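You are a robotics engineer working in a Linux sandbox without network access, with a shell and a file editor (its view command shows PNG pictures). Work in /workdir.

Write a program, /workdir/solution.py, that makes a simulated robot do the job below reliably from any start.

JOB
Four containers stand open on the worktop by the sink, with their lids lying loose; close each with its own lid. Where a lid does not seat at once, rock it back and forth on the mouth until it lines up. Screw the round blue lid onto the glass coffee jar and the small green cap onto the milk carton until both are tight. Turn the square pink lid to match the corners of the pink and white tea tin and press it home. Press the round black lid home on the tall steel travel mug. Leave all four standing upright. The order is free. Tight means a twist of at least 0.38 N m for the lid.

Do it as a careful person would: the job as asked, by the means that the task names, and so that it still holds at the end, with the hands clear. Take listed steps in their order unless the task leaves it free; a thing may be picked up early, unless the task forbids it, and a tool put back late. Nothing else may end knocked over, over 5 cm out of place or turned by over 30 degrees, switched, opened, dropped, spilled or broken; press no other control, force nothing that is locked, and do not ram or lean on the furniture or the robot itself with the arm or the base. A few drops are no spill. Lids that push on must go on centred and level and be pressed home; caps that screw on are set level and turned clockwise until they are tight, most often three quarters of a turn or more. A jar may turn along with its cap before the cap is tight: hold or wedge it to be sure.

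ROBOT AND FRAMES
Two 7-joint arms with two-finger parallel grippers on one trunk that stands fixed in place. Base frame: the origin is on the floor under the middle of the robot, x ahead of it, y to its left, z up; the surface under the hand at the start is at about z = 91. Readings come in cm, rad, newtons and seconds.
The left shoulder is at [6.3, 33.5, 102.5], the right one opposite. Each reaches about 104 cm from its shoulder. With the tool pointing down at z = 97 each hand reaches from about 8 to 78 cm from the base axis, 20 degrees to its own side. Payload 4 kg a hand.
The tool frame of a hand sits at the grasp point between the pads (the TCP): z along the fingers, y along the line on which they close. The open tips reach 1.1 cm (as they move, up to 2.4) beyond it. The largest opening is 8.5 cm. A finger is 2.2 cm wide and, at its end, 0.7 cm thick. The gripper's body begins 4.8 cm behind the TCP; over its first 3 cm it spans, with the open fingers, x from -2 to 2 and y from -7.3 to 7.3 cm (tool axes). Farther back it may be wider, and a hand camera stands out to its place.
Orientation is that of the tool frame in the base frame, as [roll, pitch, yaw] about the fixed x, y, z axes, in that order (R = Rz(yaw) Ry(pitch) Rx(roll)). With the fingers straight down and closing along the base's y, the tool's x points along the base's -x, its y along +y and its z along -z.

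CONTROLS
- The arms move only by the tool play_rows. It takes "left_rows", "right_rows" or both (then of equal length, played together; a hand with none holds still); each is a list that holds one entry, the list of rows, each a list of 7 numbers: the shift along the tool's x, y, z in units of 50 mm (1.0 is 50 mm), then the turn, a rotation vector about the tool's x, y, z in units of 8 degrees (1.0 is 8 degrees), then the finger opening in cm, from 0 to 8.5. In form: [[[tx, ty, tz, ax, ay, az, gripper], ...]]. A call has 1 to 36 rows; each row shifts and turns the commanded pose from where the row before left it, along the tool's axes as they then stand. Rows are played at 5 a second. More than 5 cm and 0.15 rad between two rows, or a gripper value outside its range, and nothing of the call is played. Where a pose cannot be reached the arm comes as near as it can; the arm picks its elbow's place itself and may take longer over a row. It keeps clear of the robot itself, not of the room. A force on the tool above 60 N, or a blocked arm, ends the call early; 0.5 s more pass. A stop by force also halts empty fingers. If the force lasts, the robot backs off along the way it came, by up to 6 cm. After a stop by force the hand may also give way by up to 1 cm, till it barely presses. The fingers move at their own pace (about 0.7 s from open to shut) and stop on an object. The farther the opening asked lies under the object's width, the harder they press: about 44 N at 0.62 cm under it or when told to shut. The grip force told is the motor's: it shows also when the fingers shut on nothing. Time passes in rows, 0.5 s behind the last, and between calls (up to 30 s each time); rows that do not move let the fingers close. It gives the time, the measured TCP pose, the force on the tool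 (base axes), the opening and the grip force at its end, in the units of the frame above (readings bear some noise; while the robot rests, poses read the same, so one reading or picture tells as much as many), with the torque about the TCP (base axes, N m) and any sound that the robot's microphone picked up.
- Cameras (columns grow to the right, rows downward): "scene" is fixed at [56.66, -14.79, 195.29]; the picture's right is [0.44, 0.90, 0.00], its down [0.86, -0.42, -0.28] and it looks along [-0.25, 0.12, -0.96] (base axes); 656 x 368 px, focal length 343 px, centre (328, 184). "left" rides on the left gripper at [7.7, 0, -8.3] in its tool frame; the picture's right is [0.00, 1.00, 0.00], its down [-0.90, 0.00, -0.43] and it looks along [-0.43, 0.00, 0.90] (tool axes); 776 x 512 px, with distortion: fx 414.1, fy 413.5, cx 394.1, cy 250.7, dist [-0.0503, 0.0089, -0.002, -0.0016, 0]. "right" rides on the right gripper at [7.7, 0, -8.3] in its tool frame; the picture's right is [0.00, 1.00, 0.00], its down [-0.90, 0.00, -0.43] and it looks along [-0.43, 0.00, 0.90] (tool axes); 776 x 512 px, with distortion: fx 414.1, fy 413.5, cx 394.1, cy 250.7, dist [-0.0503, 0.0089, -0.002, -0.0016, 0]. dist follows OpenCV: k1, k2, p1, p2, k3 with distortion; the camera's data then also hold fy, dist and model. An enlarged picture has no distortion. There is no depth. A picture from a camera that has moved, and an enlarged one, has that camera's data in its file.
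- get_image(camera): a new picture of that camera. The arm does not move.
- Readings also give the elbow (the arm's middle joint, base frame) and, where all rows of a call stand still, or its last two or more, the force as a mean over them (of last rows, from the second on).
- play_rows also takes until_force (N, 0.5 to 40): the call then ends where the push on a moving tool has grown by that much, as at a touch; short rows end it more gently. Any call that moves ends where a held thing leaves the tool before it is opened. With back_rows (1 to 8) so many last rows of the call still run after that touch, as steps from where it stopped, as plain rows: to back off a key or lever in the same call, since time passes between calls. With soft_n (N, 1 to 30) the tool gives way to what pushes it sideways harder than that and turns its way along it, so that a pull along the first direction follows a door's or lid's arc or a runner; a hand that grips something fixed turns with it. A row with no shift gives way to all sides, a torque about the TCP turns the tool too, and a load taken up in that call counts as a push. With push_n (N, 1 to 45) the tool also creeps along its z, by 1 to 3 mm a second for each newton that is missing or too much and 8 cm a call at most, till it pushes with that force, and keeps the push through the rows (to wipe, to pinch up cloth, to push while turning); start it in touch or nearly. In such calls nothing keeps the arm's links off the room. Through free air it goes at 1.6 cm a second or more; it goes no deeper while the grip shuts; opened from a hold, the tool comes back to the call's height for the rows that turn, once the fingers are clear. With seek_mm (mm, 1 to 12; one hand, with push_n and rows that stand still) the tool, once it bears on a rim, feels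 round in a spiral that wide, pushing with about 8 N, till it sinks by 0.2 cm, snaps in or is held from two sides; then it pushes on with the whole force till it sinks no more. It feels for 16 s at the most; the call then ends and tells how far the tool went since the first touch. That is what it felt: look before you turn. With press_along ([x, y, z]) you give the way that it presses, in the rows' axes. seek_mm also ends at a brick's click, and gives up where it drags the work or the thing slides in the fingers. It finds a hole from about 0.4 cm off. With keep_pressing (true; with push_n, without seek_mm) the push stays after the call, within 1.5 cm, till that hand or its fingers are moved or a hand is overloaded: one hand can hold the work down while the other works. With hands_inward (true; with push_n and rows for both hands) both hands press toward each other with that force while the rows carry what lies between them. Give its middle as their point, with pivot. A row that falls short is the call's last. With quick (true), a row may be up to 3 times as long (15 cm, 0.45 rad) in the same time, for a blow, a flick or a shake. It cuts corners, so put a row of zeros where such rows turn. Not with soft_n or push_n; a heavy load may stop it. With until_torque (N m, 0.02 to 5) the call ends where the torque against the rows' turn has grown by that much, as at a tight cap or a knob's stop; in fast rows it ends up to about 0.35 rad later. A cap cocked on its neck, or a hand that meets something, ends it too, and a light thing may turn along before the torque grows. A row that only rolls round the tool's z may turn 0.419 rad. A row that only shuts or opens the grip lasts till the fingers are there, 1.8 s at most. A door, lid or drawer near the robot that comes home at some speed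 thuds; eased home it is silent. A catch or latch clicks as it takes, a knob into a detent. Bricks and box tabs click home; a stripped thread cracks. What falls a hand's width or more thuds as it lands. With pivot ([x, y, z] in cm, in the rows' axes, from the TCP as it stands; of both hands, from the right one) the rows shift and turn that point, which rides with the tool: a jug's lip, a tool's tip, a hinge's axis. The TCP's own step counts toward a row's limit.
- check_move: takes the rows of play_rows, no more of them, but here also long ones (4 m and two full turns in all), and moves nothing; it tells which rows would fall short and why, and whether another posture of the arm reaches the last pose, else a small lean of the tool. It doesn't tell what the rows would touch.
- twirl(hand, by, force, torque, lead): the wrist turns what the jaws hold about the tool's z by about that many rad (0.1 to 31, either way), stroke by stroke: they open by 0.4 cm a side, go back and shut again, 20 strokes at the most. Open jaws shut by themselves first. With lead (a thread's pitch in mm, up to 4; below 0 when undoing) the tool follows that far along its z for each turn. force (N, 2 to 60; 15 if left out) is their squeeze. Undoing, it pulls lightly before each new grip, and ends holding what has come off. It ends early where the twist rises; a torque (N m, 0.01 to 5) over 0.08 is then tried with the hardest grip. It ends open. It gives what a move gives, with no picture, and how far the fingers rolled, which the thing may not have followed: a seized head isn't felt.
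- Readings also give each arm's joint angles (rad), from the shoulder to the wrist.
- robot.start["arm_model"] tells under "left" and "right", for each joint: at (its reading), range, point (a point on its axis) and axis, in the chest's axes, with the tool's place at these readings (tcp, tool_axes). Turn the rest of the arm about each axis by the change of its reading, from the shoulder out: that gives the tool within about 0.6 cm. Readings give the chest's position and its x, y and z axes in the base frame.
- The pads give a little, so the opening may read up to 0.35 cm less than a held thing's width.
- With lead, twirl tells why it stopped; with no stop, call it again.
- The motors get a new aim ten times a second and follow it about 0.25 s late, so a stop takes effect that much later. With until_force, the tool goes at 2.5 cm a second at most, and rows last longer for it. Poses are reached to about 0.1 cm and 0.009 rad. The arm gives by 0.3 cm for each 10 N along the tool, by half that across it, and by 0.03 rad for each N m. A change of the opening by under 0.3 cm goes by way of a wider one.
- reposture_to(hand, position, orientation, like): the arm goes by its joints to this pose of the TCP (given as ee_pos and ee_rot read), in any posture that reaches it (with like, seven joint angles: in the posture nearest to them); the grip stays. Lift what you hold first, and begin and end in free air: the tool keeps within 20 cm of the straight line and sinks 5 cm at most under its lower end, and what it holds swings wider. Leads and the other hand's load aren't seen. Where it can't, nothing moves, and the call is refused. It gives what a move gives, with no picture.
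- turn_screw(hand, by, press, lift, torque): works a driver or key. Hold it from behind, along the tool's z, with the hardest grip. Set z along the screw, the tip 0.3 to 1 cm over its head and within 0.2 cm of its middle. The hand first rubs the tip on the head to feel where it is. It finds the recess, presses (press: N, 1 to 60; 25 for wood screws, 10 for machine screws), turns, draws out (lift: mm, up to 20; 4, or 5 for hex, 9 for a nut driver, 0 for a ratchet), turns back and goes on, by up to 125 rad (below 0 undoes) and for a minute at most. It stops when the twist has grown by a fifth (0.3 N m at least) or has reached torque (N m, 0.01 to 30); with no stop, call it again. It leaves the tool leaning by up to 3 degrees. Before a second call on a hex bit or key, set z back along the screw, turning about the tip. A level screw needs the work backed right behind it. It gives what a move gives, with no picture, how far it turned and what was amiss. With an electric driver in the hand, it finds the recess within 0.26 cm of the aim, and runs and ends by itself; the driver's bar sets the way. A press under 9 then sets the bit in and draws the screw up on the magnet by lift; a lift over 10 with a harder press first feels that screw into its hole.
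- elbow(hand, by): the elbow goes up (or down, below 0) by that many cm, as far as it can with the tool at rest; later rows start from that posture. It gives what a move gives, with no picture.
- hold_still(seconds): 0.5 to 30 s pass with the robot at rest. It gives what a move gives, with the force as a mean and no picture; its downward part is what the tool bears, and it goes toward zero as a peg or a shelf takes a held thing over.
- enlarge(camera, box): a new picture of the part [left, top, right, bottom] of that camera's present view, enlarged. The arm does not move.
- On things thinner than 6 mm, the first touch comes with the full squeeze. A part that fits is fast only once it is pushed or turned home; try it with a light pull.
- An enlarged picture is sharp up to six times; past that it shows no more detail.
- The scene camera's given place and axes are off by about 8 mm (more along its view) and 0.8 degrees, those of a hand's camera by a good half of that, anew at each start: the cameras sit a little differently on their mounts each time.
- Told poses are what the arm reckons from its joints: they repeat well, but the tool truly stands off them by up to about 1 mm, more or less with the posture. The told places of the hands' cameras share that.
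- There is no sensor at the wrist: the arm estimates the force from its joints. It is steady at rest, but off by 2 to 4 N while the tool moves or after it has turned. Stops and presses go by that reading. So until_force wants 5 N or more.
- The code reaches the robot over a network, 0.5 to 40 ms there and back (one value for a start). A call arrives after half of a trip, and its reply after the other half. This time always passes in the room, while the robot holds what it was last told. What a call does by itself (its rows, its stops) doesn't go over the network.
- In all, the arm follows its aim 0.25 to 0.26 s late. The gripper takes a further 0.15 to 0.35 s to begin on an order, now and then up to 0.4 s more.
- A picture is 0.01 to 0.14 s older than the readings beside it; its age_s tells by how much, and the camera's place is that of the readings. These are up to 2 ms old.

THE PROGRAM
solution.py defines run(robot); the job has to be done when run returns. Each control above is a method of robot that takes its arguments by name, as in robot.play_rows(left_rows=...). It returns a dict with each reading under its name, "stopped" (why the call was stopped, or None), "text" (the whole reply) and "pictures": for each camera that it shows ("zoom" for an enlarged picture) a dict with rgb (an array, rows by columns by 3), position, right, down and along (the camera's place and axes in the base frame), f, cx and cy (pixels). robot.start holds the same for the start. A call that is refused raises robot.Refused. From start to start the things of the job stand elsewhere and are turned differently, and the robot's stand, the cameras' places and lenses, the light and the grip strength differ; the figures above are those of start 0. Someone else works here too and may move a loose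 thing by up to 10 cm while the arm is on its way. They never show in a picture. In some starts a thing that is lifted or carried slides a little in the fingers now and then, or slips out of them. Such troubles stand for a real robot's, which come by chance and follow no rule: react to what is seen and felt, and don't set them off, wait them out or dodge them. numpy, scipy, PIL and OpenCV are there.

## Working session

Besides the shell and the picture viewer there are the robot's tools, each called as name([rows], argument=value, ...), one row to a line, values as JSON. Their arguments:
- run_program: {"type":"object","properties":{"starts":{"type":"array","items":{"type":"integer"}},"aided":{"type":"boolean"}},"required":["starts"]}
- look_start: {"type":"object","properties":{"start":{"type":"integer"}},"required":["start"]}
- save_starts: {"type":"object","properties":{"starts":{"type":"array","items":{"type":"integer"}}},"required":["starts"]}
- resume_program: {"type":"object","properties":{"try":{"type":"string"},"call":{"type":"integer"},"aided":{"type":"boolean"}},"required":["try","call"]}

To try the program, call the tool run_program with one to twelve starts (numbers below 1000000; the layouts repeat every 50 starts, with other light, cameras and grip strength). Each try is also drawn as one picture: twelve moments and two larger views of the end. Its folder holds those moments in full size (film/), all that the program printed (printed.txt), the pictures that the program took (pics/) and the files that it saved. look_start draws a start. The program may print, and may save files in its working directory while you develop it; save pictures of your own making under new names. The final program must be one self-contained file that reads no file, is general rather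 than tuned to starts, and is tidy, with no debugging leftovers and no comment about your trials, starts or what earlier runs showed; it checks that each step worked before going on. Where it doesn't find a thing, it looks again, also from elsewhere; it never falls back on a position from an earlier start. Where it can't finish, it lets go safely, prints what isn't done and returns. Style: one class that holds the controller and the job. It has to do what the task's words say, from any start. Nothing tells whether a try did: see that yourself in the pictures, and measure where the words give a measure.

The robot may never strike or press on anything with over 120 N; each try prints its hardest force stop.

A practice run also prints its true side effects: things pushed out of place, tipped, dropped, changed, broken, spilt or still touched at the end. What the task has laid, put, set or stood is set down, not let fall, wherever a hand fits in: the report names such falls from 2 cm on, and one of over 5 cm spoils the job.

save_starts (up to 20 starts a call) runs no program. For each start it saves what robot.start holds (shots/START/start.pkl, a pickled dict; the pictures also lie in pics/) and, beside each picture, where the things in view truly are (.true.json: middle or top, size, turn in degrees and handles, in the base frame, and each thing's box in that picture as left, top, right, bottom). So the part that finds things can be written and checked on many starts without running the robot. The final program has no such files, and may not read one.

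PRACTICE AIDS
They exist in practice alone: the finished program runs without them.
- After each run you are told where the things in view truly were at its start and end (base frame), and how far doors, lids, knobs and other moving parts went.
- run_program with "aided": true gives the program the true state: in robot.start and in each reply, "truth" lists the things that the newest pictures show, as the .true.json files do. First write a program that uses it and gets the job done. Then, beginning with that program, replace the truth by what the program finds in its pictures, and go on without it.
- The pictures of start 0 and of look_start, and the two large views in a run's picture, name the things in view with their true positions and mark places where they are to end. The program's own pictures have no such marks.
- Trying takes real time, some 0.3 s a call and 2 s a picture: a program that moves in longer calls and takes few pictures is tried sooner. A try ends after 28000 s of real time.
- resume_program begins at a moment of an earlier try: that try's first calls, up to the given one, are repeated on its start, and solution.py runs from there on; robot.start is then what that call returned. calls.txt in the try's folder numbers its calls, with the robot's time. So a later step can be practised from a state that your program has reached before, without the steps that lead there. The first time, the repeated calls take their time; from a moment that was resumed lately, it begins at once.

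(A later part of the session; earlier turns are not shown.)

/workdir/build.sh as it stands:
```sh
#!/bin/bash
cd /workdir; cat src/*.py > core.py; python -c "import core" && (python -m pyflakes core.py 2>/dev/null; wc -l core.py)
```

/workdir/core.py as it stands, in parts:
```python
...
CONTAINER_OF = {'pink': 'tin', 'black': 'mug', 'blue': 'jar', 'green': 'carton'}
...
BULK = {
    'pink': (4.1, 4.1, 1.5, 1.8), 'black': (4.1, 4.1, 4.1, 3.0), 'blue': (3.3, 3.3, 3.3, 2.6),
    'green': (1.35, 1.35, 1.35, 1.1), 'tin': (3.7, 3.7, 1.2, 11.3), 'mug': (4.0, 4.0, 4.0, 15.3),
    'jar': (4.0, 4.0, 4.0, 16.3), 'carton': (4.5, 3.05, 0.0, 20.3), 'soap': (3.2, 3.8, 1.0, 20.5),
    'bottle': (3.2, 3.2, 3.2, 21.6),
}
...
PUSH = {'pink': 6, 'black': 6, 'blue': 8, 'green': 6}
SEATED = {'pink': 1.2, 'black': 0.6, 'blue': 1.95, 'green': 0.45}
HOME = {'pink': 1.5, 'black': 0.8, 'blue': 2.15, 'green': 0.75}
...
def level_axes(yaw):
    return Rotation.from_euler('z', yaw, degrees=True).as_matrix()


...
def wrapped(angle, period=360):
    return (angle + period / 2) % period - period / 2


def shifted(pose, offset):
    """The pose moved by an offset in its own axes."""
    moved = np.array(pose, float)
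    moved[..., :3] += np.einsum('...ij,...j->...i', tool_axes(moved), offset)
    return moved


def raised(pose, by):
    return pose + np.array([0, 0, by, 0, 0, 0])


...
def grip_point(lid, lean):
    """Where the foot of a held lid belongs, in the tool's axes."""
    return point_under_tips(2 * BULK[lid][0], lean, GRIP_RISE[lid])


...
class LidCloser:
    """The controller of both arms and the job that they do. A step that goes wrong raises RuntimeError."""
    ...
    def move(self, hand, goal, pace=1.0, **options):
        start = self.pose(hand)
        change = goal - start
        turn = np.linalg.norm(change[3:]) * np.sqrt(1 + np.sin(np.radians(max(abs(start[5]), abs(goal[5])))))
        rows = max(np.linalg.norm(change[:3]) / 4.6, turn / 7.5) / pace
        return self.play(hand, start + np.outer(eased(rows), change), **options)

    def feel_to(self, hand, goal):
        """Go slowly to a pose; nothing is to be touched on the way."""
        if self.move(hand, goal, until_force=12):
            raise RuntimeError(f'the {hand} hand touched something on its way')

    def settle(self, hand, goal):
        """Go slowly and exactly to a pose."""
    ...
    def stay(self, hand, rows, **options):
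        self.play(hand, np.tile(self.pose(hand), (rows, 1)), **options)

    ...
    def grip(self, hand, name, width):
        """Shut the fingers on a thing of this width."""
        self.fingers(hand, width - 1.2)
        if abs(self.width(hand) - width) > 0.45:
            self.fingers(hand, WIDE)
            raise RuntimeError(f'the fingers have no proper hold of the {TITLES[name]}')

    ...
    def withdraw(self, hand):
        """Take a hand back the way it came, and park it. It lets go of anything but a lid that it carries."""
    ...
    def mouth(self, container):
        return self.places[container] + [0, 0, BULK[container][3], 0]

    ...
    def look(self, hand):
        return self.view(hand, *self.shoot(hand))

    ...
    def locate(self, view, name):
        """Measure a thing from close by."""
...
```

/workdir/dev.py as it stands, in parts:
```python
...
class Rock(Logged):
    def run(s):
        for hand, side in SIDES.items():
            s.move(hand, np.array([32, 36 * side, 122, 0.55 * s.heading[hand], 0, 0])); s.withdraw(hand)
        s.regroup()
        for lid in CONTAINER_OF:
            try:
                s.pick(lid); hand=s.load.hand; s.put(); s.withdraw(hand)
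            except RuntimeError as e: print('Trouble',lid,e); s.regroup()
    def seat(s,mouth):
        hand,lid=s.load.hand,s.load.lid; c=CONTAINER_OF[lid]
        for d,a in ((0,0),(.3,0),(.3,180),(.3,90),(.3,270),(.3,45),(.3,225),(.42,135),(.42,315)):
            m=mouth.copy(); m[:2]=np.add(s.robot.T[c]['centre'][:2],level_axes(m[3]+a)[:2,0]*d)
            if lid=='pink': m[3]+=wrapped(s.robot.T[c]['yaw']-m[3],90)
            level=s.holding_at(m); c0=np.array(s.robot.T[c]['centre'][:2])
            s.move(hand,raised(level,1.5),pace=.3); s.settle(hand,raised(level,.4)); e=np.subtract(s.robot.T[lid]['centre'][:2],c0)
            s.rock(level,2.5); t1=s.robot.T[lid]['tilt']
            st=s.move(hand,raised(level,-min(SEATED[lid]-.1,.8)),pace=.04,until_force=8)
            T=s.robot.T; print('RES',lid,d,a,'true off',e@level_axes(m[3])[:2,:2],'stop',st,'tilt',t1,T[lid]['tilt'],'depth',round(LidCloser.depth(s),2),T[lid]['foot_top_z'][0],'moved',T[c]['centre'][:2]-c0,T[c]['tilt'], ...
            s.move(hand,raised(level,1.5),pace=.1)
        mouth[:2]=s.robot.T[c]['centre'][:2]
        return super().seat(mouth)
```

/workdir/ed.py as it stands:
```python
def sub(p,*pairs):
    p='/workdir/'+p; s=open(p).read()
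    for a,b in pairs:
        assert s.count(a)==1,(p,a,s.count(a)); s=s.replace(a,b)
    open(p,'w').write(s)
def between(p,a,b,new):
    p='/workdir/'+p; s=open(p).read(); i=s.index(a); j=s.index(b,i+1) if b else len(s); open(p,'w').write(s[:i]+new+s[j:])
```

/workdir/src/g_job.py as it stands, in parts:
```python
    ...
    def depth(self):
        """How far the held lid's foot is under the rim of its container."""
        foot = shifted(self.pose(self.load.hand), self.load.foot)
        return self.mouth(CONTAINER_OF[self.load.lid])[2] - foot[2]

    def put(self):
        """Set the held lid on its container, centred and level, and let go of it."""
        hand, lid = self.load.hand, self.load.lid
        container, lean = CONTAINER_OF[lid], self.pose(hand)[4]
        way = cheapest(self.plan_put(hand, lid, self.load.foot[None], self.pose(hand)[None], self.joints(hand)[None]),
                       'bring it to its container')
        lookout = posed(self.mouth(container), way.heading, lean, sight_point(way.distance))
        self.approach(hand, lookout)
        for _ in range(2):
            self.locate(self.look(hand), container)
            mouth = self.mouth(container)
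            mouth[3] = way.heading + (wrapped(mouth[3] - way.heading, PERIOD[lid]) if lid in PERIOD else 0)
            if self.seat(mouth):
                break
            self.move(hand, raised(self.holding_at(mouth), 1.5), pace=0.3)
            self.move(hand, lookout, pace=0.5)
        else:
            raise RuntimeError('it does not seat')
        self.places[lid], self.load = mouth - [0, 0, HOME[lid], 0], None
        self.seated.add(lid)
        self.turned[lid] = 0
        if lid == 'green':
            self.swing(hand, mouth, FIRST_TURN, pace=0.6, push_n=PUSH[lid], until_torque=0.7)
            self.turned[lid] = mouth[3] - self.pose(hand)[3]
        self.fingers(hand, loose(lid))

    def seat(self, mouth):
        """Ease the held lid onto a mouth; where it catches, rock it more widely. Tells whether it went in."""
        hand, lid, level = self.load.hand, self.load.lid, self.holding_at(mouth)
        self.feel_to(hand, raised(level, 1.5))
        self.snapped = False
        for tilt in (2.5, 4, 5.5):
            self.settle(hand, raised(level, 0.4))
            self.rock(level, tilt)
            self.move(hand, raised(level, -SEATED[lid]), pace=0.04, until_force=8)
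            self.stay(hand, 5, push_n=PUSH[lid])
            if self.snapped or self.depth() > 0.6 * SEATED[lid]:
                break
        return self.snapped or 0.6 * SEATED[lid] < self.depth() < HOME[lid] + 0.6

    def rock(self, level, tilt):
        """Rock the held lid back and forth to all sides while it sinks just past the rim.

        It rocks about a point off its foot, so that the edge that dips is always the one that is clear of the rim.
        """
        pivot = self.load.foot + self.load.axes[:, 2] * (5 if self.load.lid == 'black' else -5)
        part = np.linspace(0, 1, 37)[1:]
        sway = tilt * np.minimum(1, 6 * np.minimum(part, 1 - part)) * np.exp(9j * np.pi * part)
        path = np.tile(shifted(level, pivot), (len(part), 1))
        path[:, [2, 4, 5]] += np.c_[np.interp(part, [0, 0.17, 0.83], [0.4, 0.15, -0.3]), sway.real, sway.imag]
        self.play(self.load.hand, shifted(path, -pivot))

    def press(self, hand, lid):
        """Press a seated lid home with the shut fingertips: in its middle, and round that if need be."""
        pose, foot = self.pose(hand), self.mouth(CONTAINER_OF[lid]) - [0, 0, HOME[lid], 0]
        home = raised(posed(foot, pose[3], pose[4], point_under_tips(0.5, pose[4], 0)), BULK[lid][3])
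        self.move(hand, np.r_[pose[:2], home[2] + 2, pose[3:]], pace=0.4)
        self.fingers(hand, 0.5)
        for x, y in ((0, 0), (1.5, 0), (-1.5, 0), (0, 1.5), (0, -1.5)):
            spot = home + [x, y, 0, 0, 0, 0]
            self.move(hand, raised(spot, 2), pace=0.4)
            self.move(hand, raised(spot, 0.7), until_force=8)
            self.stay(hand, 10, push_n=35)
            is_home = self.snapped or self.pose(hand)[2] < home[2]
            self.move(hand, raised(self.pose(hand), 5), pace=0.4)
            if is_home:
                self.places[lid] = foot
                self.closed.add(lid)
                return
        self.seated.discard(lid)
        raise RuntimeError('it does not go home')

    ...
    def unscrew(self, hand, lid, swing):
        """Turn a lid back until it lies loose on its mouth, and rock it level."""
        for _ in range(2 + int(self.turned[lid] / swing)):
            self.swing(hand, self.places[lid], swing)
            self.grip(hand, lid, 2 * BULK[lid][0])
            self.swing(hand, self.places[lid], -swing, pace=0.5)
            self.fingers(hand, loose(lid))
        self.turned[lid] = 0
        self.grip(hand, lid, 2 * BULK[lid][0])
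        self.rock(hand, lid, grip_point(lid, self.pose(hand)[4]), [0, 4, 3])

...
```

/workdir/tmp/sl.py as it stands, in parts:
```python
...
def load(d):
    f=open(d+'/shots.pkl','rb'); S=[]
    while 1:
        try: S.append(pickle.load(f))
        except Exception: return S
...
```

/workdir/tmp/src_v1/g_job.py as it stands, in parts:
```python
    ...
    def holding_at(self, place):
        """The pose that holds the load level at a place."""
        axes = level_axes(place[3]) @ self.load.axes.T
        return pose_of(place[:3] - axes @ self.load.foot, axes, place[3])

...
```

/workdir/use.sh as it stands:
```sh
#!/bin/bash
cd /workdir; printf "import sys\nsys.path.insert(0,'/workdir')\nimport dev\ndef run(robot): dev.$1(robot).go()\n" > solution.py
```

```bash
cd /workdir
python - <<'E'
from ed import sub,between
between('src/g_job.py','    def seat(self, mouth):','    def press(self','''    def seat(self, mouth):
        """Lower the held lid onto a mouth, and rock it back and forth if it catches. Tells whether it went in."""
        hand, level = self.load.hand, self.holding_at(mouth)
        self.feel_to(hand, raised(level, 1.5))
        self.settle(hand, raised(level, 0.4))
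        self.snapped = False
        return self.sink() or any(self.rock(level, side) for side in (45, 225, 315, 135))

    def sink(self):
        """Lower the held lid from where it is, and push lightly. Tells whether it went all the way in."""
        hand, lid = self.load.hand, self.load.lid
        for _ in range(2):
            self.move(hand, raised(self.pose(hand), self.depth() - SEATED[lid]), pace=0.04, until_force=6)
            self.stay(hand, 5, push_n=PUSH[lid])
            if self.now[hand + '_force'][2] > PUSH[lid] / 2:
                break
        return self.snapped or 0.85 * SEATED[lid] - 0.07 < self.depth() < HOME[lid] + 0.6

    def rock(self, level, side):
        """Dip one side of the held lid past the rim, draw it up against the container, and rock it level and in."""
        hand, lid, foot = self.load.hand, self.load.lid, self.load.foot
        tilt = min(15, 37 / BULK[lid][0])
        dip, low = -tilt * level_axes(side)[:2, 0], 0.005 * tilt * BULK[lid][0]
        clear = level_axes(level[3] + side)[:2, 0] * (-1 if lid == 'black' else 1)
        self.move(hand, raised(self.pose(hand), self.depth() + 1), pace=0.15)
        for shift, rise, part in ((0.4, 1.2, 1), (0.4, low, 1), (-0.25, low, 1), (-0.18, -0.3, 0)):
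            pose = shifted(level, foot) + np.r_[shift * clear, rise, 0, part * dip]
            self.move(hand, shifted(pose, -foot), pace=0.2)
        return self.sink()

''')
between('dev.py','    def seat(s,mouth):',None,'''    def sink(s):
        if not s.test: return super().sink()
        hand,lid=s.load.hand,s.load.lid; d=LidCloser.depth(s); want=min(SEATED[lid]-.1,.6)
        s.move(hand,raised(s.pose(hand),d-want),pace=.04,until_force=6)
    def seat(s,mouth):
        hand,lid=s.load.hand,s.load.lid; c=CONTAINER_OF[lid]; s.test=True
        for k,(d,a) in enumerate(((0,0),(.25,0),(.25,180),(.25,90),(.25,270),(.25,45),(.25,225))):
            m=mouth.copy(); m[:2]=np.add(s.robot.T[c]['centre'][:2],level_axes(m[3]+a)[:2,0]*d)
            if lid=='pink': m[3]+=wrapped(s.robot.T[c]['yaw']-m[3],90)
            level=s.holding_at(m); c0=np.array(s.robot.T[c]['centre'][:2])
            s.move(hand,raised(level,1.5),pace=.3); e=np.subtract(s.robot.T[lid]['centre'][:2],c0)+(level-s.pose(hand))[:2]
            s.rock(level,45)
            T=s.robot.T; print('RES',lid,a,'off',e@level_axes(m[3])[:2,:2],'tilt',T[lid]['tilt'],'depth',round(LidCloser.depth(s),2),T[lid]['foot_top_z'][0],'moved',T[c]['centre'][:2]-c0,T[c]['tilt'],T[c]['yaw'],'F',s.now[hand+'_force'][2])
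            s.move(hand,raised(s.pose(hand),1.5),pace=.1)
        mouth[:2]=s.robot.T[c]['centre'][:2]+level_axes(mouth[3])[:2,0]*.25; s.test=False
        if lid=='pink': mouth[3]+=wrapped(s.robot.T[c]['yaw']-mouth[3],90)
        print('RES final',super().seat(mouth),s.robot.T[lid]['tilt'],s.robot.T[lid]['foot_top_z'][0]); return True
''')
E
./build.sh; ./use.sh Rock
```

```text
1376 core.py
```

run_program(starts=[50,54], aided=true)

```text
start 50: the program ran to its end; ended at 715 s after 415 calls; force stops 0; side effects: none; picture: runs/020_start50/film.png
truly, at the start (base frame, cm): coffee jar middle [38.0, 4.4, 99.1], turned 65.0 degrees; tea tin middle [58.0, -27.3, 96.6], turned -4.0 degrees; long life milk carton middle [50.8, -14.5, 101.1], turned 93.0 degrees; travel mug middle [53.8, 5.3, 98.6], turned 71.0 degrees; lid middle [28.0, -14.0, 92.3], turned 90.0 degrees; lid middle [30.0, -28.0, 91.9], turned 90.0 degrees; lid middle [28.0, 16.0, 92.5], turned 90.0 degrees; lid middle [28.0, 0.0, 91.5], turned 90.0 degrees; washing-up liquid pump middle [66.7, -29.2, 109.4], slid to -0.0 (shut 0.0, open 1.3); lid middle [72.0, -9.2, 112.0], turned 90.0 degrees; water bottle middle [72.0, -9.2, 101.6], turned 90.0 degrees; washing-up liquid middle [67.8, -29.2, 98.6], turned 90.0 degrees
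truly, at the end (base frame, cm): coffee jar middle [38.0, 4.4, 99.1], turned 65.0 degrees; tea tin middle [56.5, -28.0, 96.6], turned -8.0 degrees; long life milk carton middle [50.7, -15.4, 101.1], turned 90.0 degrees; travel mug middle [53.9, 5.4, 98.6], turned 70.0 degrees; lid middle [57.3, -28.1, 102.6], turned -8.0 degrees; lid middle [50.7, -15.4, 111.4], turned 10.0 degrees
truly, parts that move: washing-up liquid pump slides from 0 (shut) to 13 (open) mm: -0 at the start, -0 to -0 on the way, -0 at the end; tap spout turns from 0 (shut) to 60 (open) degrees: 0 at the start, 0 to 0 on the way, 0 at the end

start 54: the program ran to its end; ended at 721 s after 427 calls; force stops 0; side effects: none; picture: runs/020_start54/film.png
truly, at the start (base frame, cm): coffee jar middle [46.3, -1.9, 99.1], turned -170.0 degrees; tea tin middle [55.3, -19.7, 96.6], turned -119.0 degrees; long life milk carton middle [48.5, 18.9, 101.1], turned 79.0 degrees; travel mug middle [61.4, 16.3, 98.6], turned 148.0 degrees; lid middle [33.0, -9.0, 92.3], turned 90.0 degrees; lid middle [33.0, 21.0, 92.5], turned 90.0 degrees; lid middle [35.0, -23.0, 91.9], turned 90.0 degrees; lid middle [33.0, 5.0, 91.5], turned 90.0 degrees; lid middle [77.0, -4.5, 112.0], turned 90.0 degrees
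truly, at the end (base frame, cm): coffee jar middle [46.5, -1.5, 99.1], turned -170.0 degrees; tea tin middle [55.9, -21.1, 96.6], turned -115.0 degrees; long life milk carton middle [48.2, 18.9, 101.1], turned 78.0 degrees; travel mug middle [61.5, 16.3, 98.6], turned 148.0 degrees; lid middle [48.2, 18.9, 111.4], turned 115.0 degrees; tap spout middle [70.0, -61.1, 118.2], turned to 0.0 degrees (shut 0.0, open 60.0)
truly, parts that move: tap spout turns from 0 (shut) to 60 (open) degrees: 0 at the start, 0 to 0 on the way, 0 at the end; washing-up liquid pump slides from 0 (shut) to 13 (open) mm: -0 at the start, -0 to -0 on the way, -0 at the end; top left service counter drawer slides from 0 (shut) to 475 (open) mm: 0 at the start, 0 to 0 on the way, 0 at the end; second left service counter drawer slides from 0 (shut) to 475 (open) mm: 0 at the start, 0 to 0 on the way, 0 at the end
```

```bash
cd /workdir; grep -h "^RES\|^Trouble\|^END\|Error" runs/020*/log.txt | sed 's/  */ /g'
```

```text
RES pink 0 off [-0. 0.06] tilt 0 depth 0.68 101.5 moved [-0.2 -0.1] 0 -4.0 F 0.5
RES pink 0 off [0.19 0.04] tilt 0 depth 0.54 101.6 moved [0.1 0. ] 0 -5.0 F -0.7
RES pink 180 off [-0.27 0.02] tilt 1 depth 0.58 101.6 moved [-0.4 -0.1] 0 -5.0 F 1.3
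RES pink 90 off [-0.01 0.33] tilt 1 depth 0.0 102.2 moved [-0.1 0. ] 0 -6.0 F 0.3
RES pink 270 off [-0. -0.19] tilt 1 depth 0.6 101.6 moved [-0.2 -0.3] 0 -7.0 F 0.4
RES pink 45 off [0.2 0.29] tilt 0 depth 0.58 101.6 moved [0. 0.1] 0 -7.0 F 0.0
RES pink 225 off [-0.25 -0.1 ] tilt 0 depth 0.55 101.7 moved [-0.3 -0.3] 0 -8.0 F 0.4
RES final False 12 100.9
RES black 0 off [0.01 0.02] tilt 0 depth 0.54 105.7 moved [0.1 0. ] 0 71.0 F 0.7
RES black 0 off [0.23 0.02] tilt 0 depth 0.53 105.7 moved [ 0.2 -0.1] 1 72.0 F 0.7
RES black 180 off [-0.27 0.06] tilt 0 depth 0.52 105.7 moved [0. 0.1] 0 70.0 F 0.6
RES black 90 off [0.04 0.27] tilt 0 depth 0.44 105.8 moved [0.2 0.1] 1 70.0 F 0.5
RES black 270 off [-0.04 -0.24] tilt 0 depth 0.51 105.8 moved [0. 0.] 0 70.0 F 1.0
RES black 45 off [0.19 0.21] tilt 0 depth 0.49 105.8 moved [0.3 0. ] 2 70.0 F 0.6
RES black 225 off [-0.18 -0.13] tilt 0 depth 0.46 105.8 moved [0. 0.] 0 70.0 F -0.1
RES final True 0 105.7
RES blue 0 off [0. 0.06] tilt 0 depth 0.61 106.6 moved [0. 0.] 0 65.0 F 0.0
RES blue 0 off [0.24 0.03] tilt 0 depth 0.6 106.6 moved [0. 0.] 0 65.0 F 0.8
RES blue 180 off [-0.24 0.07] tilt 0 depth 0.53 106.7 moved [-0.1 -0.1] 1 65.0 F 0.2
RES blue 90 off [0.05 0.36] tilt 0 depth -0.05 107.2 moved [0. 0.] 0 65.0 F 0.3
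RES blue 270 off [-0.01 -0.18] tilt 0 depth 0.62 106.6 moved [ 0. -0.1] 0 65.0 F 1.2
RES blue 45 off [0.21 0.33] tilt 1 depth -0.01 107.2 moved [0. 0.] 0 65.0 F 1.4
RES blue 225 off [-0.18 -0.07] tilt 1 depth 0.64 106.5 moved [ 0. -0.2] 1 65.0 F 0.3
RES final True 4 105.2
RES green 0 off [0.03 0.06] tilt 0 depth 0.4 110.8 moved [-0.1 -0.1] 0 93.0 F -1.5
RES green 0 off [0.23 0.12] tilt 0 depth 0.29 111.0 moved [0.2 0. ] 0 93.0 F -0.8
RES green 180 off [-0.24 0.05] tilt 1 depth 0.37 110.9 moved [-0.2 -0.4] 0 92.0 F -0.4
RES green 90 off [0.01 0.31] tilt 0 depth 0.39 110.8 moved [-0.2 0.1] 0 92.0 F -2.7
RES green 270 off [ 0.03 -0.15] tilt 1 depth 0.26 111.0 moved [ 0. -0.3] 0 92.0 F 0.8
RES green 45 off [0.17 0.25] tilt 1 depth -0.04 111.3 moved [0. 0.] 0 92.0 F 2.0
RES green 225 off [-0.21 -0.09] tilt 1 depth 0.37 110.9 moved [ 0. -0.3] 1 92.0 F -2.1
RES final True 0 110.8
END closed set() real 1234 robot 715.3 {'pink': 100.5, 'black': 105.7, 'blue': 105.3, 'green': 110.8}
RES pink 0 off [ 0.05 -0.02] tilt 0 depth 0.62 101.7 moved [ 0.1 -0.2] 0 -119.0 F 0.7
RES pink 0 off [ 0.29 -0.06] tilt 8 depth 0.51 101.2 moved [ 0.1 -0.1] 0 -119.0 F 7.9
RES pink 180 off [-0.24 -0.05] tilt 1 depth 0.59 101.7 moved [-0.1 -0.5] 0 -119.0 F 0.5
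RES pink 90 off [0.05 0.21] tilt 1 depth 0.65 101.6 moved [0. 0.] 0 -119.0 F -0.1
RES pink 270 off [-0.01 -0.25] tilt 0 depth 0.59 101.7 moved [ 0.2 -0.3] 0 -119.0 F 1.1
RES pink 45 off [0.19 0.18] tilt 1 depth 0.59 101.7 moved [0. 0.] 0 -119.0 F -0.7
RES pink 225 off [-0.19 -0.21] tilt 0 depth 0.62 101.7 moved [ 0.2 -0.4] 0 -119.0 F 0.6
RES final False 2 102.1
RES black 0 off [-0.07 0.02] tilt 0 depth 0.55 105.7 moved [0.1 0. ] 1 148.0 F 0.6
RES black 0 off [0.19 0.05] tilt 1 depth 0.52 105.7 moved [ 0.2 -0.1] 1 147.0 F 0.6
RES black 180 off [-0.29 0.02] tilt 0 depth 0.43 105.9 moved [0. 0.1] 1 147.0 F -1.0
RES black 90 off [-0.03 0.27] tilt 0 depth 0.51 105.8 moved [0.2 0.1] 1 148.0 F -0.2
RES black 270 off [ 0. -0.22] tilt 0 depth 0.04 106.3 moved [0. 0.] 0 148.0 F 0.8
RES black 45 off [0.11 0.26] tilt 0 depth 0.51 105.8 moved [0.2 0. ] 1 148.0 F 0.8
RES black 225 off [-0.16 -0.11] tilt 0 depth 0.42 105.9 moved [0. 0.] 0 148.0 F 1.5
RES final True 0 105.7
RES blue 0 off [ 0.05 -0.04] tilt 0 depth 0.57 106.7 moved [0. 0.] 0 -170.0 F 1.4
RES blue 0 off [0.26 0. ] tilt 0 depth -0.06 107.3 moved [0.1 0. ] 0 -170.0 F 1.1
RES blue 180 off [-0.18 -0.04] tilt 1 depth 0.54 106.7 moved [ 0. -0.1] 1 -170.0 F 1.6
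RES blue 90 off [0.07 0.21] tilt 0 depth 0.6 106.6 moved [0. 0.] 0 -170.0 F -1.1
RES blue 270 off [ 0.06 -0.28] tilt 0 depth 0.66 106.6 moved [ 0.2 -0.2] 1 -170.0 F 0.2
RES blue 45 off [0.17 0.15] tilt 0 depth 0.62 106.6 moved [0. 0.] 0 -170.0 F 0.5
RES blue 225 off [-0.1 -0.24] tilt 0 depth 0.62 106.6 moved [ 0.1 -0.2] 1 -170.0 F 0.3
RES final True 0 105.3
RES green 0 off [0.04 0.01] tilt 0 depth 0.44 110.9 moved [-0.1 0. ] 0 79.0 F -1.3
RES green 0 off [0.32 0.07] tilt 0 depth -0.01 111.3 moved [0. 0.] 0 79.0 F 0.1
RES green 180 off [-0.26 0.07] tilt 1 depth 0.28 111.0 moved [-0.2 -0.2] 0 79.0 F -0.8
RES green 90 off [0.04 0.27] tilt 0 depth 0.42 110.9 moved [-0.1 0.2] 0 79.0 F -0.9
RES green 270 off [ 0. -0.22] tilt 0 depth 0.42 110.9 moved [-0.1 -0.3] 0 79.0 F -0.7
RES green 45 off [0.17 0.18] tilt 0 depth -0.01 111.3 moved [0. 0.] 0 79.0 F 1.0
RES green 225 off [-0.17 -0.1 ] tilt 0 depth 0.32 111.0 moved [-0.1 -0.1] 1 79.0 F 0.4
RES final True 1 110.8
END closed set() real 1239 robot 721.4 {'pink': 100.3, 'black': 105.7, 'blue': 105.3, 'green': 110.8}
```

```bash
cd /workdir && for s in 50 54; do awk '/^RES pink 225/{f=1} /^RES final/{exit} f' runs/020_start$s/log.txt | grep -v "DEPTH" | sed 's/^[0-9]* [0-9.]* put\/seat\///; s/ T \[[^]]*\] w [0-9.]*//; s/\["stopped.*/STOP/; s/  */ /g; s/, /,/g' | grep "sink\|settle" | cut -c1-170; echo; done
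```

```text
settle/feel_to/move r [ 57.27 -28. 104.55 -7.85 22. -0.3 ] F [0.3,0.1,-0.3] pink[57.1,-27.9,103.6]y-8t1z102.6 
sink/move r [ 57.32 -27.98 104.15 -7.76 21.89 0.08] F [0.1,-0.7,1.1] pink[57.2,-27.9,103.2]y-8t1z102.2 STOP
sink r [ 57.32 -27.99 104.15 -7.87 22. 0.08] F [0.2,-0.6,6.6] 
<genexpr>/rock/sink/move r [ 57.25 -28.14 103.34 -8.05 22.12 0.35] F [-0.7,-2.2,10.0] pink[57.2,-28.0,102.4]y-8t12z100.7 
<genexpr>/rock/sink r [ 57.24 -28.14 103.34 -8.05 22.12 0.35] F [0.1,-1.5,5.5] 
<genexpr>/rock/sink/move r [ 57.39 -27.95 103.36 -7.95 21.77 0.19] F [1.0,-1.0,2.1] tin[56.7,-27.8,96.7]y-7t0z91.0 pink[57.3,-27.9,102.4]y-8t13z100.7 STOP
<genexpr>/rock/sink r [ 57.38 -27.95 103.34 -7.95 21.77 0.19] F [0.5,-0.8,5.5] tin[56.7,-27.8,96.6]y-8t0z91.0 
<genexpr>/rock/sink/move r [ 56.99 -27.83 103.36 -7.74 21.2 -0.46] F [-0.3,-0.6,1.2] STOP
<genexpr>/rock/sink r [ 56.98 -27.84 103.35 -7.74 21.43 -0.3 ] F [0.6,-1.4,5.2] tin[56.5,-27.7,96.7]y-6t0z91.0 pink[56.9,-27.8,102.4]y-8t13z100.6 
<genexpr>/rock/sink/move r [ 57.38 -28.17 103.64 -8.11 22. -0.08] F [1.0,-0.9,1.5] tin[56.5,-28.0,96.7]y-8t0z91.0 pink[57.3,-28.1,102.7]y-8t12z100.9 STOP
<genexpr>/rock/sink r [ 57.37 -28.17 103.62 -8.1 22.12 -0.19] F [0.7,-1.1,5.3] tin[56.5,-28.0,96.6]y-8t0z91.0 

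settle/feel_to/move r [ 56. -20.95 104.43 60.85 11.52 0.59] F [2.1,-0.2,3.0] pink[56.0,-21.0,103.6]y61t1z102.7 
settle r [ 55.99 -20.94 104.43 60.85 11.52 0.59] F [2.4,-0.3,3.2] 
settle r [ 55.92 -20.98 104.44 60.85 11.52 0.59] F [2.2,-0.6,2.5] pink[55.9,-21.0,103.6]y61t1z102.7 
sink/move r [ 55.9 -20.94 103.87 60.87 11.52 0.37] F [-0.9,2.1,-1.1] pink[55.9,-21.0,103.1]y61t3z102.0 STOP
sink r [ 55.96 -20.95 103.73 60.91 11.17 0.02] F [-1.8,2.3,5.9] tin[55.8,-21.2,96.7]y-119t0z91.0 pink[56.0,-21.0,103.0]y61t4z101.8 
<genexpr>/rock/sink/move r [ 56.01 -21.13 103.26 61.19 11.4 -0.59] F [-2.1,0.6,5.7] tin[55.9,-21.3,96.7]y-120t0z91.0 pink[56.0,-21.2,102.5]y61t11z100.8 
<genexpr>/rock/sink r [ 56.03 -21.12 103.16 61.19 11.46 -0.59] F [-0.9,-0.5,5.5] pink[56.1,-21.2,102.4]y61t12z100.7 
<genexpr>/rock/sink/move r [ 55.87 -20.84 103.26 61.04 11.63 0.09] F [-0.3,-0.9,1.2] pink[55.9,-20.8,102.5]y61t11z100.8 STOP
<genexpr>/rock/sink r [ 55.87 -20.84 103.22 61.08 11.4 0.03] F [-0.3,-1.2,6.7] pink[55.9,-20.8,102.5]y61t12z100.8 
<genexpr>/rock/sink/move r [ 55.71 -21.07 103.9 60.81 11.23 0.09] F [0.4,1.0,1.0] tin[55.4,-21.3,96.6]y-115t0z91.0 pink[55.7,-21.1,103.2]y61t1z102.2 STOP
<genexpr>/rock/sink r [ 55.76 -21.06 103.86 60.92 11.29 0.09] F [0.5,1.5,7.0] pink[55.8,-21.1,103.2]y61t1z102.2 
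<genexpr>/rock/sink/move r [ 56.17 -20.86 103.87 60.98 12.61 -0.2 ] F [-1.2,0.4,0.6] tin[55.9,-21.1,96.6]y-115t0z91.0 pink[56.2,-20.9,103.2]y61t1z102.2 STOP
<genexpr>/rock/sink r [ 56.21 -20.82 103.85 61.04 12.32 0.09] F [-0.3,-0.5,6.0] tin[55.9,-21.1,96.7]y-115t0z91.0 pink[56.2,-20.9,103.2]y61t2z102.1 
```

```bash
cd /workdir && python - <<'E'
from ed import sub,between
between('src/g_job.py','    def seat(self, mouth):','    def press(self','''    def seat(self, mouth, side):
        """Lower the held lid onto a mouth; if it catches, rock it to one side and back. Tells whether it seats."""
        hand, lid, level = self.load.hand, self.load.lid, self.holding_at(mouth)
        self.feel_to(hand, raised(level, 1.5))
        self.settle(hand, raised(level, 0.4))
        self.snapped = False
        self.move(hand, raised(level, -0.35), pace=0.05)
        if self.caught():
            self.rock(level, side)
        if self.caught():
            return False
        self.move(hand, raised(level, -SEATED[lid]), pace=0.04, until_force=8)
        self.stay(hand, 6, push_n=PUSH[lid])
        return self.snapped or 0.9 * SEATED[lid] - 0.12 < self.depth() < HOME[lid] + 0.6

    def caught(self):
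        """Whether the held lid bears on the rim."""
        return self.now[self.load.hand + '_force'][2] > 3.8 and self.depth() < 0.55 * SEATED[self.load.lid]

    def rock(self, level, side):
        """Dip one side of the held lid past the rim, draw it up against the container, and rock it back to level."""
        hand, lid, foot = self.load.hand, self.load.lid, self.load.foot
        tilt = min(15, 37 / BULK[lid][0])
        dip, low = -tilt * level_axes(side)[:2, 0], 0.005 * tilt * BULK[lid][0]
        clear = level_axes(level[3] + side)[:2, 0] * {'black': -1, 'pink': 1.4}.get(lid, 1)
        for shift, rise, part in ((0, 1, 0), (0.45, 1.2, 1), (0.45, low, 1), (-0.42, low, 1), (-0.36, -0.35, 0)):
            pose = shifted(level, foot) + np.r_[shift * clear, rise, 0, part * dip]
            self.move(hand, shifted(pose, -foot), pace=0.2)

''')
sub('src/g_job.py',('''        for _ in range(2):
            self.locate(self.look(hand), container)''','''        for side in (45, 225):
            self.locate(self.look(hand), container)'''),('if self.seat(mouth):','if self.seat(mouth, side):'),
('''            self.move(hand, raised(self.holding_at(mouth), 1.5), pace=0.3)
''','''            self.move(hand, raised(self.pose(hand), self.depth() + 1.5), pace=0.3)
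'''),
('''"""Turn a lid back until it lies loose on its mouth, and rock it level."""''','''"""Turn a lid back until it lies loose on its mouth."""'''),
('''        self.turned[lid] = 0
        self.grip(hand, lid, 2 * BULK[lid][0])
        self.rock(hand, lid, grip_point(lid, self.pose(hand)[4]), [0, 4, 3])
''','''        self.turned[lid] = 0
'''))
between('dev.py','    def sink(s):',None,'''    def seat(s,mouth,side):
        hand,lid=s.load.hand,s.load.lid; c=CONTAINER_OF[lid]; T=s.robot.T
        for k,(d,a) in enumerate(((.25,0),(.25,180),(.25,90),(.25,270),(.25,45),(.12,0),(.12,180))):
            m=mouth.copy(); m[:2]=np.add(T[c]['centre'][:2],level_axes(m[3]+a)[:2,0]*d)
            if lid=='pink': m[3]+=wrapped(T[c]['yaw']-m[3],90)
            level=s.holding_at(m); c0=np.array(T[c]['centre'][:2])
            s.move(hand,raised(level,1.5),pace=.3); s.settle(hand,raised(level,.4)); e=np.subtract(T[lid]['centre'][:2],c0); o=''
            s.move(hand,raised(level,-.35),pace=.05)
            st=lambda:f" | F{s.now[hand+'_force'][2]} d{LidCloser.depth(s):.2f} t{T[lid]['tilt']}"
            o+=st()
            if s.caught(): s.rock(level,45); o+=' ROCK'+st()
            if not s.caught() and SEATED[lid]>1: s.move(hand,raised(level,-SEATED[lid]+.05),pace=.04,until_force=8); o+=st()
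            print('RES',lid,a,'off',e@level_axes(m[3])[:2,:2],o,'moved',T[c]['centre'][:2]-c0,T[c]['tilt'])
            if s.snapped: s.snapped=False; return True
            s.move(hand,raised(s.pose(hand),2.5),pace=.1)
        mouth[:2]=T[c]['centre'][:2]+level_axes(mouth[3])[:2,0]*.25
        if lid=='pink': mouth[3]+=wrapped(T[c]['yaw']-mouth[3],90)
        print('RES final',super().seat(mouth,side),T[lid]['tilt'],T[lid]['foot_top_z'][0]); s.snapped=False; return True
''')
sub('dev.py',('s.put(); s.withdraw(hand)','s.put(); s.withdraw(hand); s.snapped=False'))
E
./build.sh; ./use.sh Rock
```

```text
1373 core.py
```

run_program(starts=[50,101], aided=true)

```text
start 50: the program ran to its end; ended at 692 s after 412 calls; force stops 0; side effects: none; picture: runs/021_start50/film.png
truly, at the start (base frame, cm): coffee jar middle [38.0, 4.4, 99.1], turned 65.0 degrees; tea tin middle [58.0, -27.3, 96.6], turned -4.0 degrees; long life milk carton middle [50.8, -14.5, 101.1], turned 93.0 degrees; travel mug middle [53.8, 5.3, 98.6], turned 71.0 degrees; lid middle [28.0, -14.0, 92.3], turned 90.0 degrees; lid middle [30.0, -28.0, 91.9], turned 90.0 degrees; lid middle [28.0, 16.0, 92.5], turned 90.0 degrees; lid middle [28.0, 0.0, 91.5], turned 90.0 degrees; washing-up liquid pump middle [66.7, -29.2, 109.4], slid to -0.0 (shut 0.0, open 1.3); lid middle [72.0, -9.2, 112.0], turned 90.0 degrees; water bottle middle [72.0, -9.2, 101.6], turned 90.0 degrees; washing-up liquid middle [67.8, -29.2, 98.6], turned 90.0 degrees
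truly, at the end (base frame, cm): coffee jar middle [38.5, 4.5, 99.1], turned 67.0 degrees; tea tin middle [58.0, -27.0, 96.6], turned -7.0 degrees; long life milk carton middle [50.4, -12.7, 101.1], turned 87.0 degrees; travel mug middle [53.9, 5.3, 98.6], turned 72.0 degrees; lid middle [58.0, -26.9, 101.8], turned -7.0 degrees
truly, parts that move: washing-up liquid pump slides from 0 (shut) to 13 (open) mm: -0 at the start, -0 to -0 on the way, -0 at the end; tap spout turns from 0 (shut) to 60 (open) degrees: 0 at the start, 0 to 0 on the way, 0 at the end

start 101: the program ran to its end; ended at 554 s after 329 calls; force stops 0; side effects: none; picture: runs/021_start101/film.png
truly, at the start (base frame, cm): coffee jar middle [58.2, -14.0, 99.1], turned -150.0 degrees; tea tin middle [66.6, -29.8, 96.6], turned -22.0 degrees; long life milk carton middle [55.0, -1.7, 101.1], turned -78.0 degrees; travel mug middle [75.1, 22.8, 98.6], turned -33.0 degrees; lid middle [38.0, 21.0, 92.5], turned 90.0 degrees; lid middle [38.0, -9.0, 92.3], turned 90.0 degrees; lid middle [40.0, -23.0, 91.9], turned 90.0 degrees; lid middle [38.0, 5.0, 91.5], turned 90.0 degrees
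truly, at the end (base frame, cm): coffee jar middle [58.9, -14.9, 99.1], turned -152.0 degrees; tea tin middle [66.6, -29.6, 96.6], turned -23.0 degrees; long life milk carton middle [54.6, -1.7, 101.1], turned -79.0 degrees; travel mug middle [75.1, 22.8, 98.6], turned -33.0 degrees; lid middle [34.8, 19.7, 95.1], turned 114.0 degrees
truly, parts that move: washing-up liquid pump slides from 0 (shut) to 13 (open) mm: -0 at the start, -0 to -0 on the way, -0 at the end; tap spout turns from 0 (shut) to 60 (open) degrees: 0 at the start, 0 to 0 on the way, 0 at the end; top left service counter drawer slides from 0 (shut) to 475 (open) mm: 0 at the start, 0 to 0 on the way, 0 at the end; second left service counter drawer slides from 0 (shut) to 475 (open) mm: 0 at the start, 0 to 0 on the way, 0 at the end
```

```bash
cd /workdir; grep -h "^RES\|^Trouble\|^END\|Error" runs/021*/log.txt | sed 's/  */ /g; s/^RES //'
```

```text
pink 0 off [0.41 0.06] | F-0.6 d0.31 t5 | F6.8 d0.77 t12 moved [0. 0.] 0
pink 180 off [-0.32 -0.02] | F3.1 d0.40 t6 | F1.6 d1.07 t6 moved [0. 0.] 0
pink 90 off [0.11 0.26] | F6.4 d0.06 t1 ROCK | F0.5 d0.34 t1 | F-0.2 d1.16 t1 moved [-0.1 0. ] 0
pink 270 off [ 0.07 -0.19] | F7.0 d0.03 t0 ROCK | F2.4 d0.39 t5 | F0.2 d1.13 t5 moved [0.1 0. ] 0
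pink 45 off [0.33 0.24] | F6.9 d0.04 t0 ROCK | F1.8 d0.36 t1 | F0.4 d1.13 t1 moved [0. 0.1] 0
pink 0 off [ 0.22 -0.02] | F2.2 d0.28 t10 | F2.1 d1.05 t1 moved [0. 0.] 1
pink 180 off [0. 0.] | F0.2 d0.28 t0 | F3.1 d1.08 t0 moved [0. 0.] 0
final False 13 100.6
Trouble black it slipped out of the fingers
blue 0 off [0.17 0.1 ] | F6.3 d0.05 t2 ROCK | F0.3 d0.45 t2 | F0.1 d1.88 t1 moved [0.1 0. ] 1
blue 180 off [-0.36 0.02] | F6.7 d-0.07 t1 ROCK | F1.0 d0.25 t0 | F-0.1 d1.91 t0 moved [-0.1 -0.3] 0
blue 90 off [-0.24 0.21] | F8.7 d-0.01 t0 ROCK | F9.6 d0.02 t2 moved [ 0.1 -0.2] 1
blue 270 off [-0.21 -0.24] | F5.6 d-0.05 t1 ROCK | F-0.6 d0.39 t1 | F-0.5 d1.87 t1 moved [ 0.2 -0.2] 1
blue 45 off [-0.01 0.22] | F7.1 d-0.04 t1 ROCK | F1.0 d0.41 t1 | F-0.4 d1.88 t1 moved [-0.2 0. ] 0
blue 0 off [-0.14 0.04] | F2.7 d0.32 t1 | F-0.4 d1.88 t1 moved [-0.1 -0.1] 0
blue 180 off [-0.36 0.02] | F8.0 d0.00 t1 ROCK | F2.8 d0.44 t0 | F0.7 d1.87 t1 moved [-0.1 -0.3] 0
final True 0 105.3
green 0 off [0.09 0.05] | F9.8 d-0.30 t1 ROCK | F5.4 d0.11 t1 moved [ 0.2 -0.2] 1
green 180 off [-0.22 -0.01] | F8.8 d-0.27 t2 ROCK | F4.8 d0.11 t2 moved [ 0.1 -0.3] 2
green 90 off [-0.06 0.31] | F9.9 d-0.28 t2 ROCK | F14.8 d-0.30 t1 moved [ 0.1 -0.2] 1
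Trouble green it slipped out of the fingers
END closed set() real 894 robot 553.9 {'pink': 100.7, 'black': 90.0, 'blue': 105.3, 'green': 109.8}
pink 0 off [0.2 0.01] | F7.6 d-0.03 t1 ROCK | F0.5 d0.44 t1 | F0.0 d1.15 t1 moved [0.3 0. ] 0
pink 180 off [-0.3 -0.03] | F6.8 d-0.06 t0 ROCK | F1.7 d0.34 t1 | F-1.0 d1.10 t1 moved [-0.3 0.1] 0
pink 90 off [-0.03 0.3 ] | F8.0 d-0.03 t1 ROCK | F0.2 d0.33 t0 | F1.0 d1.20 t0 moved [-0.1 0.2] 0
pink 270 off [-0.09 -0.11] | F6.7 d-0.08 t0 ROCK | F0.3 d0.32 t0 | F0.2 d1.14 t1 moved [-0.1 -0.3] 0
pink 45 off [0.18 0.22] | F7.5 d-0.04 t1 ROCK | F1.3 d0.37 t1 | F0.5 d1.18 t0 moved [0.1 0.2] 0
pink 0 off [0.19 0.12] | F0.3 d0.33 t0 | F-0.1 d1.19 t1 moved [0.1 0.1] 0
pink 180 off [-0.21 0.08] | F7.5 d-0.01 t1 ROCK | F0.8 d0.35 t0 | F0.1 d1.15 t1 moved [-0.2 0. ] 0
final True 0 100.9
black 0 off [0.28 0. ] | F4.2 d0.01 t1 ROCK | F-1.3 d0.31 t0 moved [0.2 0. ] 2
black 180 off [-0.28 0. ] | F7.7 d0.03 t0 ROCK | F0.9 d0.35 t0 moved [0. 0.1] 1
black 90 off [0. 0.28] | F4.8 d0.00 t0 ROCK | F-0.9 d0.35 t0 moved [0.3 0.1] 2
black 270 off [ 0.07 -0.21] | F5.5 d0.00 t0 ROCK | F0.1 d0.31 t0 moved [ 0.1 -0.1] 1
black 45 off [0.07 0.21] | F3.7 d0.01 t1 moved [0. 0.] 0
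black 0 off [0.14 0. ] | F3.8 d0.05 t1 moved [0. 0.] 0
black 180 off [-0.14 0. ] | F3.9 d0.01 t0 ROCK | F-0.9 d0.26 t0 moved [0.1 0.1] 1
final True 0 105.6
blue 0 off [0.26 0.17] | F8.0 d-0.04 t0 ROCK | F-0.3 d0.39 t0 | F1.7 d1.87 t0 moved [0. 0.2] 0
blue 180 off [-0.24 0.14] | F7.7 d-0.01 t1 ROCK | F0.8 d0.37 t1 | F-0.1 d1.88 t0 moved [-0.1 -0.2] 0
blue 90 off [0.12 0.34] | F7.3 d-0.02 t0 ROCK | F1.7 d0.40 t1 | F-0.8 d1.89 t0 moved [-0.3 0.1] 0
blue 270 off [ 0.05 -0.19] | F8.5 d-0.05 t0 ROCK | F0.7 d0.40 t1 | F0.1 d1.86 t1 moved [0.2 0. ] 1
blue 45 off [0.24 0.27] | F5.7 d-0.07 t1 ROCK | F1.1 d0.32 t1 | F1.7 d1.86 t1 moved [-0.1 0.3] 1
blue 0 off [0.19 0.05] | F9.8 d-0.02 t1 ROCK | F1.2 d0.35 t1 | F-0.5 d1.87 t0 moved [0. 0.1] 0
blue 180 off [-0.03 0.1 ] | F1.8 d0.27 t1 | F2.0 d1.86 t1 moved [ 0. -0.1] 1
final True 1 105.3
green 0 off [ 0.28 -0. ] | F7.6 d-0.02 t0 ROCK | F-2.2 d0.42 t0 moved [ 0.2 -0.3] 0
green 180 off [-0.21 0.07] | F4.4 d-0.03 t1 ROCK | F1.5 d0.41 t1 moved [-0.1 -0.5] 0
green 90 off [0. 0.28] | F-6.5 d0.31 t2 moved [-0.4 0.6] 2
green 270 off [ 0.07 -0.21] | F-7.8 d0.31 t2 moved [0. 0.2] 1
green 45 off [0.14 0.28] | F-7.4 d0.33 t1 moved [-0.1 0.6] 1
green 0 off [0.07 0.07] | F-7.8 d0.27 t2 moved [-0.1 0.4] 1
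green 180 off [-0.07 0.07] | F-8.3 d0.31 t2 moved [-0.3 0.2] 1
final True 1 110.9
END closed set() real 1113 robot 692.2 {'pink': 100.9, 'black': 105.7, 'blue': 105.3, 'green': 110.8}
```

```bash
cd /workdir && f=runs/021_start101/log.txt; grep -B6 -A1 "^Trouble" $f | sed 's/ T \[[^]]*\]//; s/  */ /g; s/, /,/g' | cut -c1-300; grep "green\[" $f | sed 's/ F .*green\[/ green[/; s/  */ /g' | head -9; grep "NOTE search" $f; grep -h -B2 "^Trouble.*slip" runs/01[5-8]*/log.txt | grep "left the tool\|thud" | sed 's/ F .* w / w /; s/  */ /g' | cut -c1-250
```

```text
126 216.8 pick/take/settle/feel_to/move l [ 38.1 20.98 93.55 -75.05 31.68 -0.08] F [0.3,0.1,1.8] w 8.5 
127 217.6 pick/take/settle l [ 38.09 20.99 93.56 -74.98 31.68 0.03] F [0.5,0.2,1.6] w 8.5 
128 218.3 pick/take/settle l [ 38.1 20.99 93.56 -74.98 31.68 0.03] F [0.6,0.0,1.5] w 8.5 
129 219.0 pick/take/settle l [ 38.04 20.98 93.55 -74.98 31.68 0.03] F [0.2,0.5,0.7] w 8.5 
130 220.3 pick/take/grip/fingers l [ 38.05 20.98 93.56 -74.98 31.68 0.03] F [0.6,0.5,1.5] w 8.11 
131 223.4 pick/move l [ 37.92 21. 119.42 -74.89 31.63 0.18] F [0.1,-0.5,1.4] w 7.06 black[34.8,19.7,95.1]y114t90z90.0 ['heard: thud','stopped in row 12 (left hand): the held thing left the tool; ']
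Trouble black it slipped out of the fingers
132 226.5 regroup/clear/withdraw/move l [ 28.07 50.02 124.04 0.19 10.2 -0.2 ] F [0.7,-0.1,0.0] w 8.5 
--
302 510.6 put/rock/move r [ 53.78 -0.76 114.38 59.97 11.6 -10.48] F [1.4,1.0,3.2] w 2.69 green[54.1,-1.1,111.8]y85t12z110.9 
303 512.0 put/rock/move r [ 53.99 -1.62 114.49 60.14 11.79 -10.86] F [0.1,4.3,4.8] w 2.69 carton[54.7,-2.2,101.3]y-79t2z90.9 green[54.3,-2.0,111.9]y86t12z111.0 
304 515.1 put/rock/move r [ 54.31 -2.17 114.49 60.12 22.41 -0.93] F [-1.7,3.8,14.8] w 2.69 carton[54.7,-2.0,101.2]y-79t1z91.0 green[54.5,-1.9,111.9]y87t1z111.3 
DEPTH green -0.3
RES green 90 off [-0.06 0.31] | F9.9 d-0.28 t2 ROCK | F14.8 d-0.30 t1 moved [ 0.1 -0.2] 1
305 517.1 put/move r [ 54.47 -2.35 115.73 60.1 21.89 -0.3 ] F [-0.3,0.3,-0.3] w 1.44 carton[54.6,-1.7,101.1]y-79t0z91.0 green[55.1,-2.4,111.4]y82t38z109.8 ['stopped in row 8 (right hand): the held thing left the tool; ']
Trouble green it slipped out of the fingers
306 518.4 regroup/clear/withdraw/move r [ 54.48 -2.34 120. 60.08 21.89 -0.35] F [0.2,1.1,-0.4] w 1.44 
271 459.0 pick/take/grip/fingers r [37.83 4.65 93.89 75.3 22.17 -0.24] green[37.9, 5.0, 91.6]y90t0z91.0 
272 461.9 pick/move r [ 37.86 4.81 120.02 75.32 22.29 -0.19] green[38.0, 5.1, 117.7]y90t0z117.1 
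273 464.1 put/approach/move r [ 50.79 -9.25 120.16 60.09 22.17 -0.02] green[51.0, -8.9, 117.8]y75t0z117.3 
276 467.8 put/move r [ 55.01 -1.86 115.71 59.68 22.29 -0.19] green[55.2, -1.6, 113.1]y86t4z112.4 
277 469.0 put/settle/feel_to/move r [ 54.89 -1.84 114.56 60.25 22.17 -0.19] green[55.0, -1.6, 111.9]y87t4z111.3 
278 470.7 put/move r [ 54.88 -1.76 114.49 60.16 22.52 -0.56] green[55.1, -1.5, 111.9]y87t1z111.3 
279 471.8 put/rock/move r [ 54.92 -1.82 114.59 59.68 21.83 -0.35] green[55.0, -1.6, 111.9]y86t1z111.4 
280 474.9 put/rock/move r [ 54.66 -0.66 115.42 59.89 11.78 -10.7 ] green[55.0, -1.1, 112.8]y85t14z111.9 
281 476.2 put/rock/move r [ 54.54 -0.61 114.31 60.04 11.33 -10.99] green[54.9, -1.1, 111.7]y85t14z110.7 
NOTE search pink [ 67.25 -29.25 100.8   72.  ] err [ 0.55 -0.05 -0.73  4.  ]
NOTE search black [37. 20. 91.  0.] err [ 2.2  0.3  0.  -0. ]
NOTE search pink [ 67.25 -29.25 100.8   72.  ] err [ 0.55 -0.05 -0.73  4.  ]
NOTE search black [37. 20. 91.  0.] err [ 2.2  0.3  0.  -0. ]
362 646.2 close/put/approach/move r [ 48.37 4.75 119.96 63.04 42.23 0.02] w 1.44 green[40.5, 10.3, 91.5]y79t0z91.0 ['heard: thud', 'stopped in row 9 (right hand): the held thing left the tool; ']
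63 135.1 turn_over/set_down/move l [ 52.96 20.97 104.67 -44.98 -0.11 -0.03] w 5.44 blue[53.0, 21.0, 92.3]y47t180z91.0 ['heard: thud', 'stopped in row 5 (left hand): the held thing left the tool; ']
```

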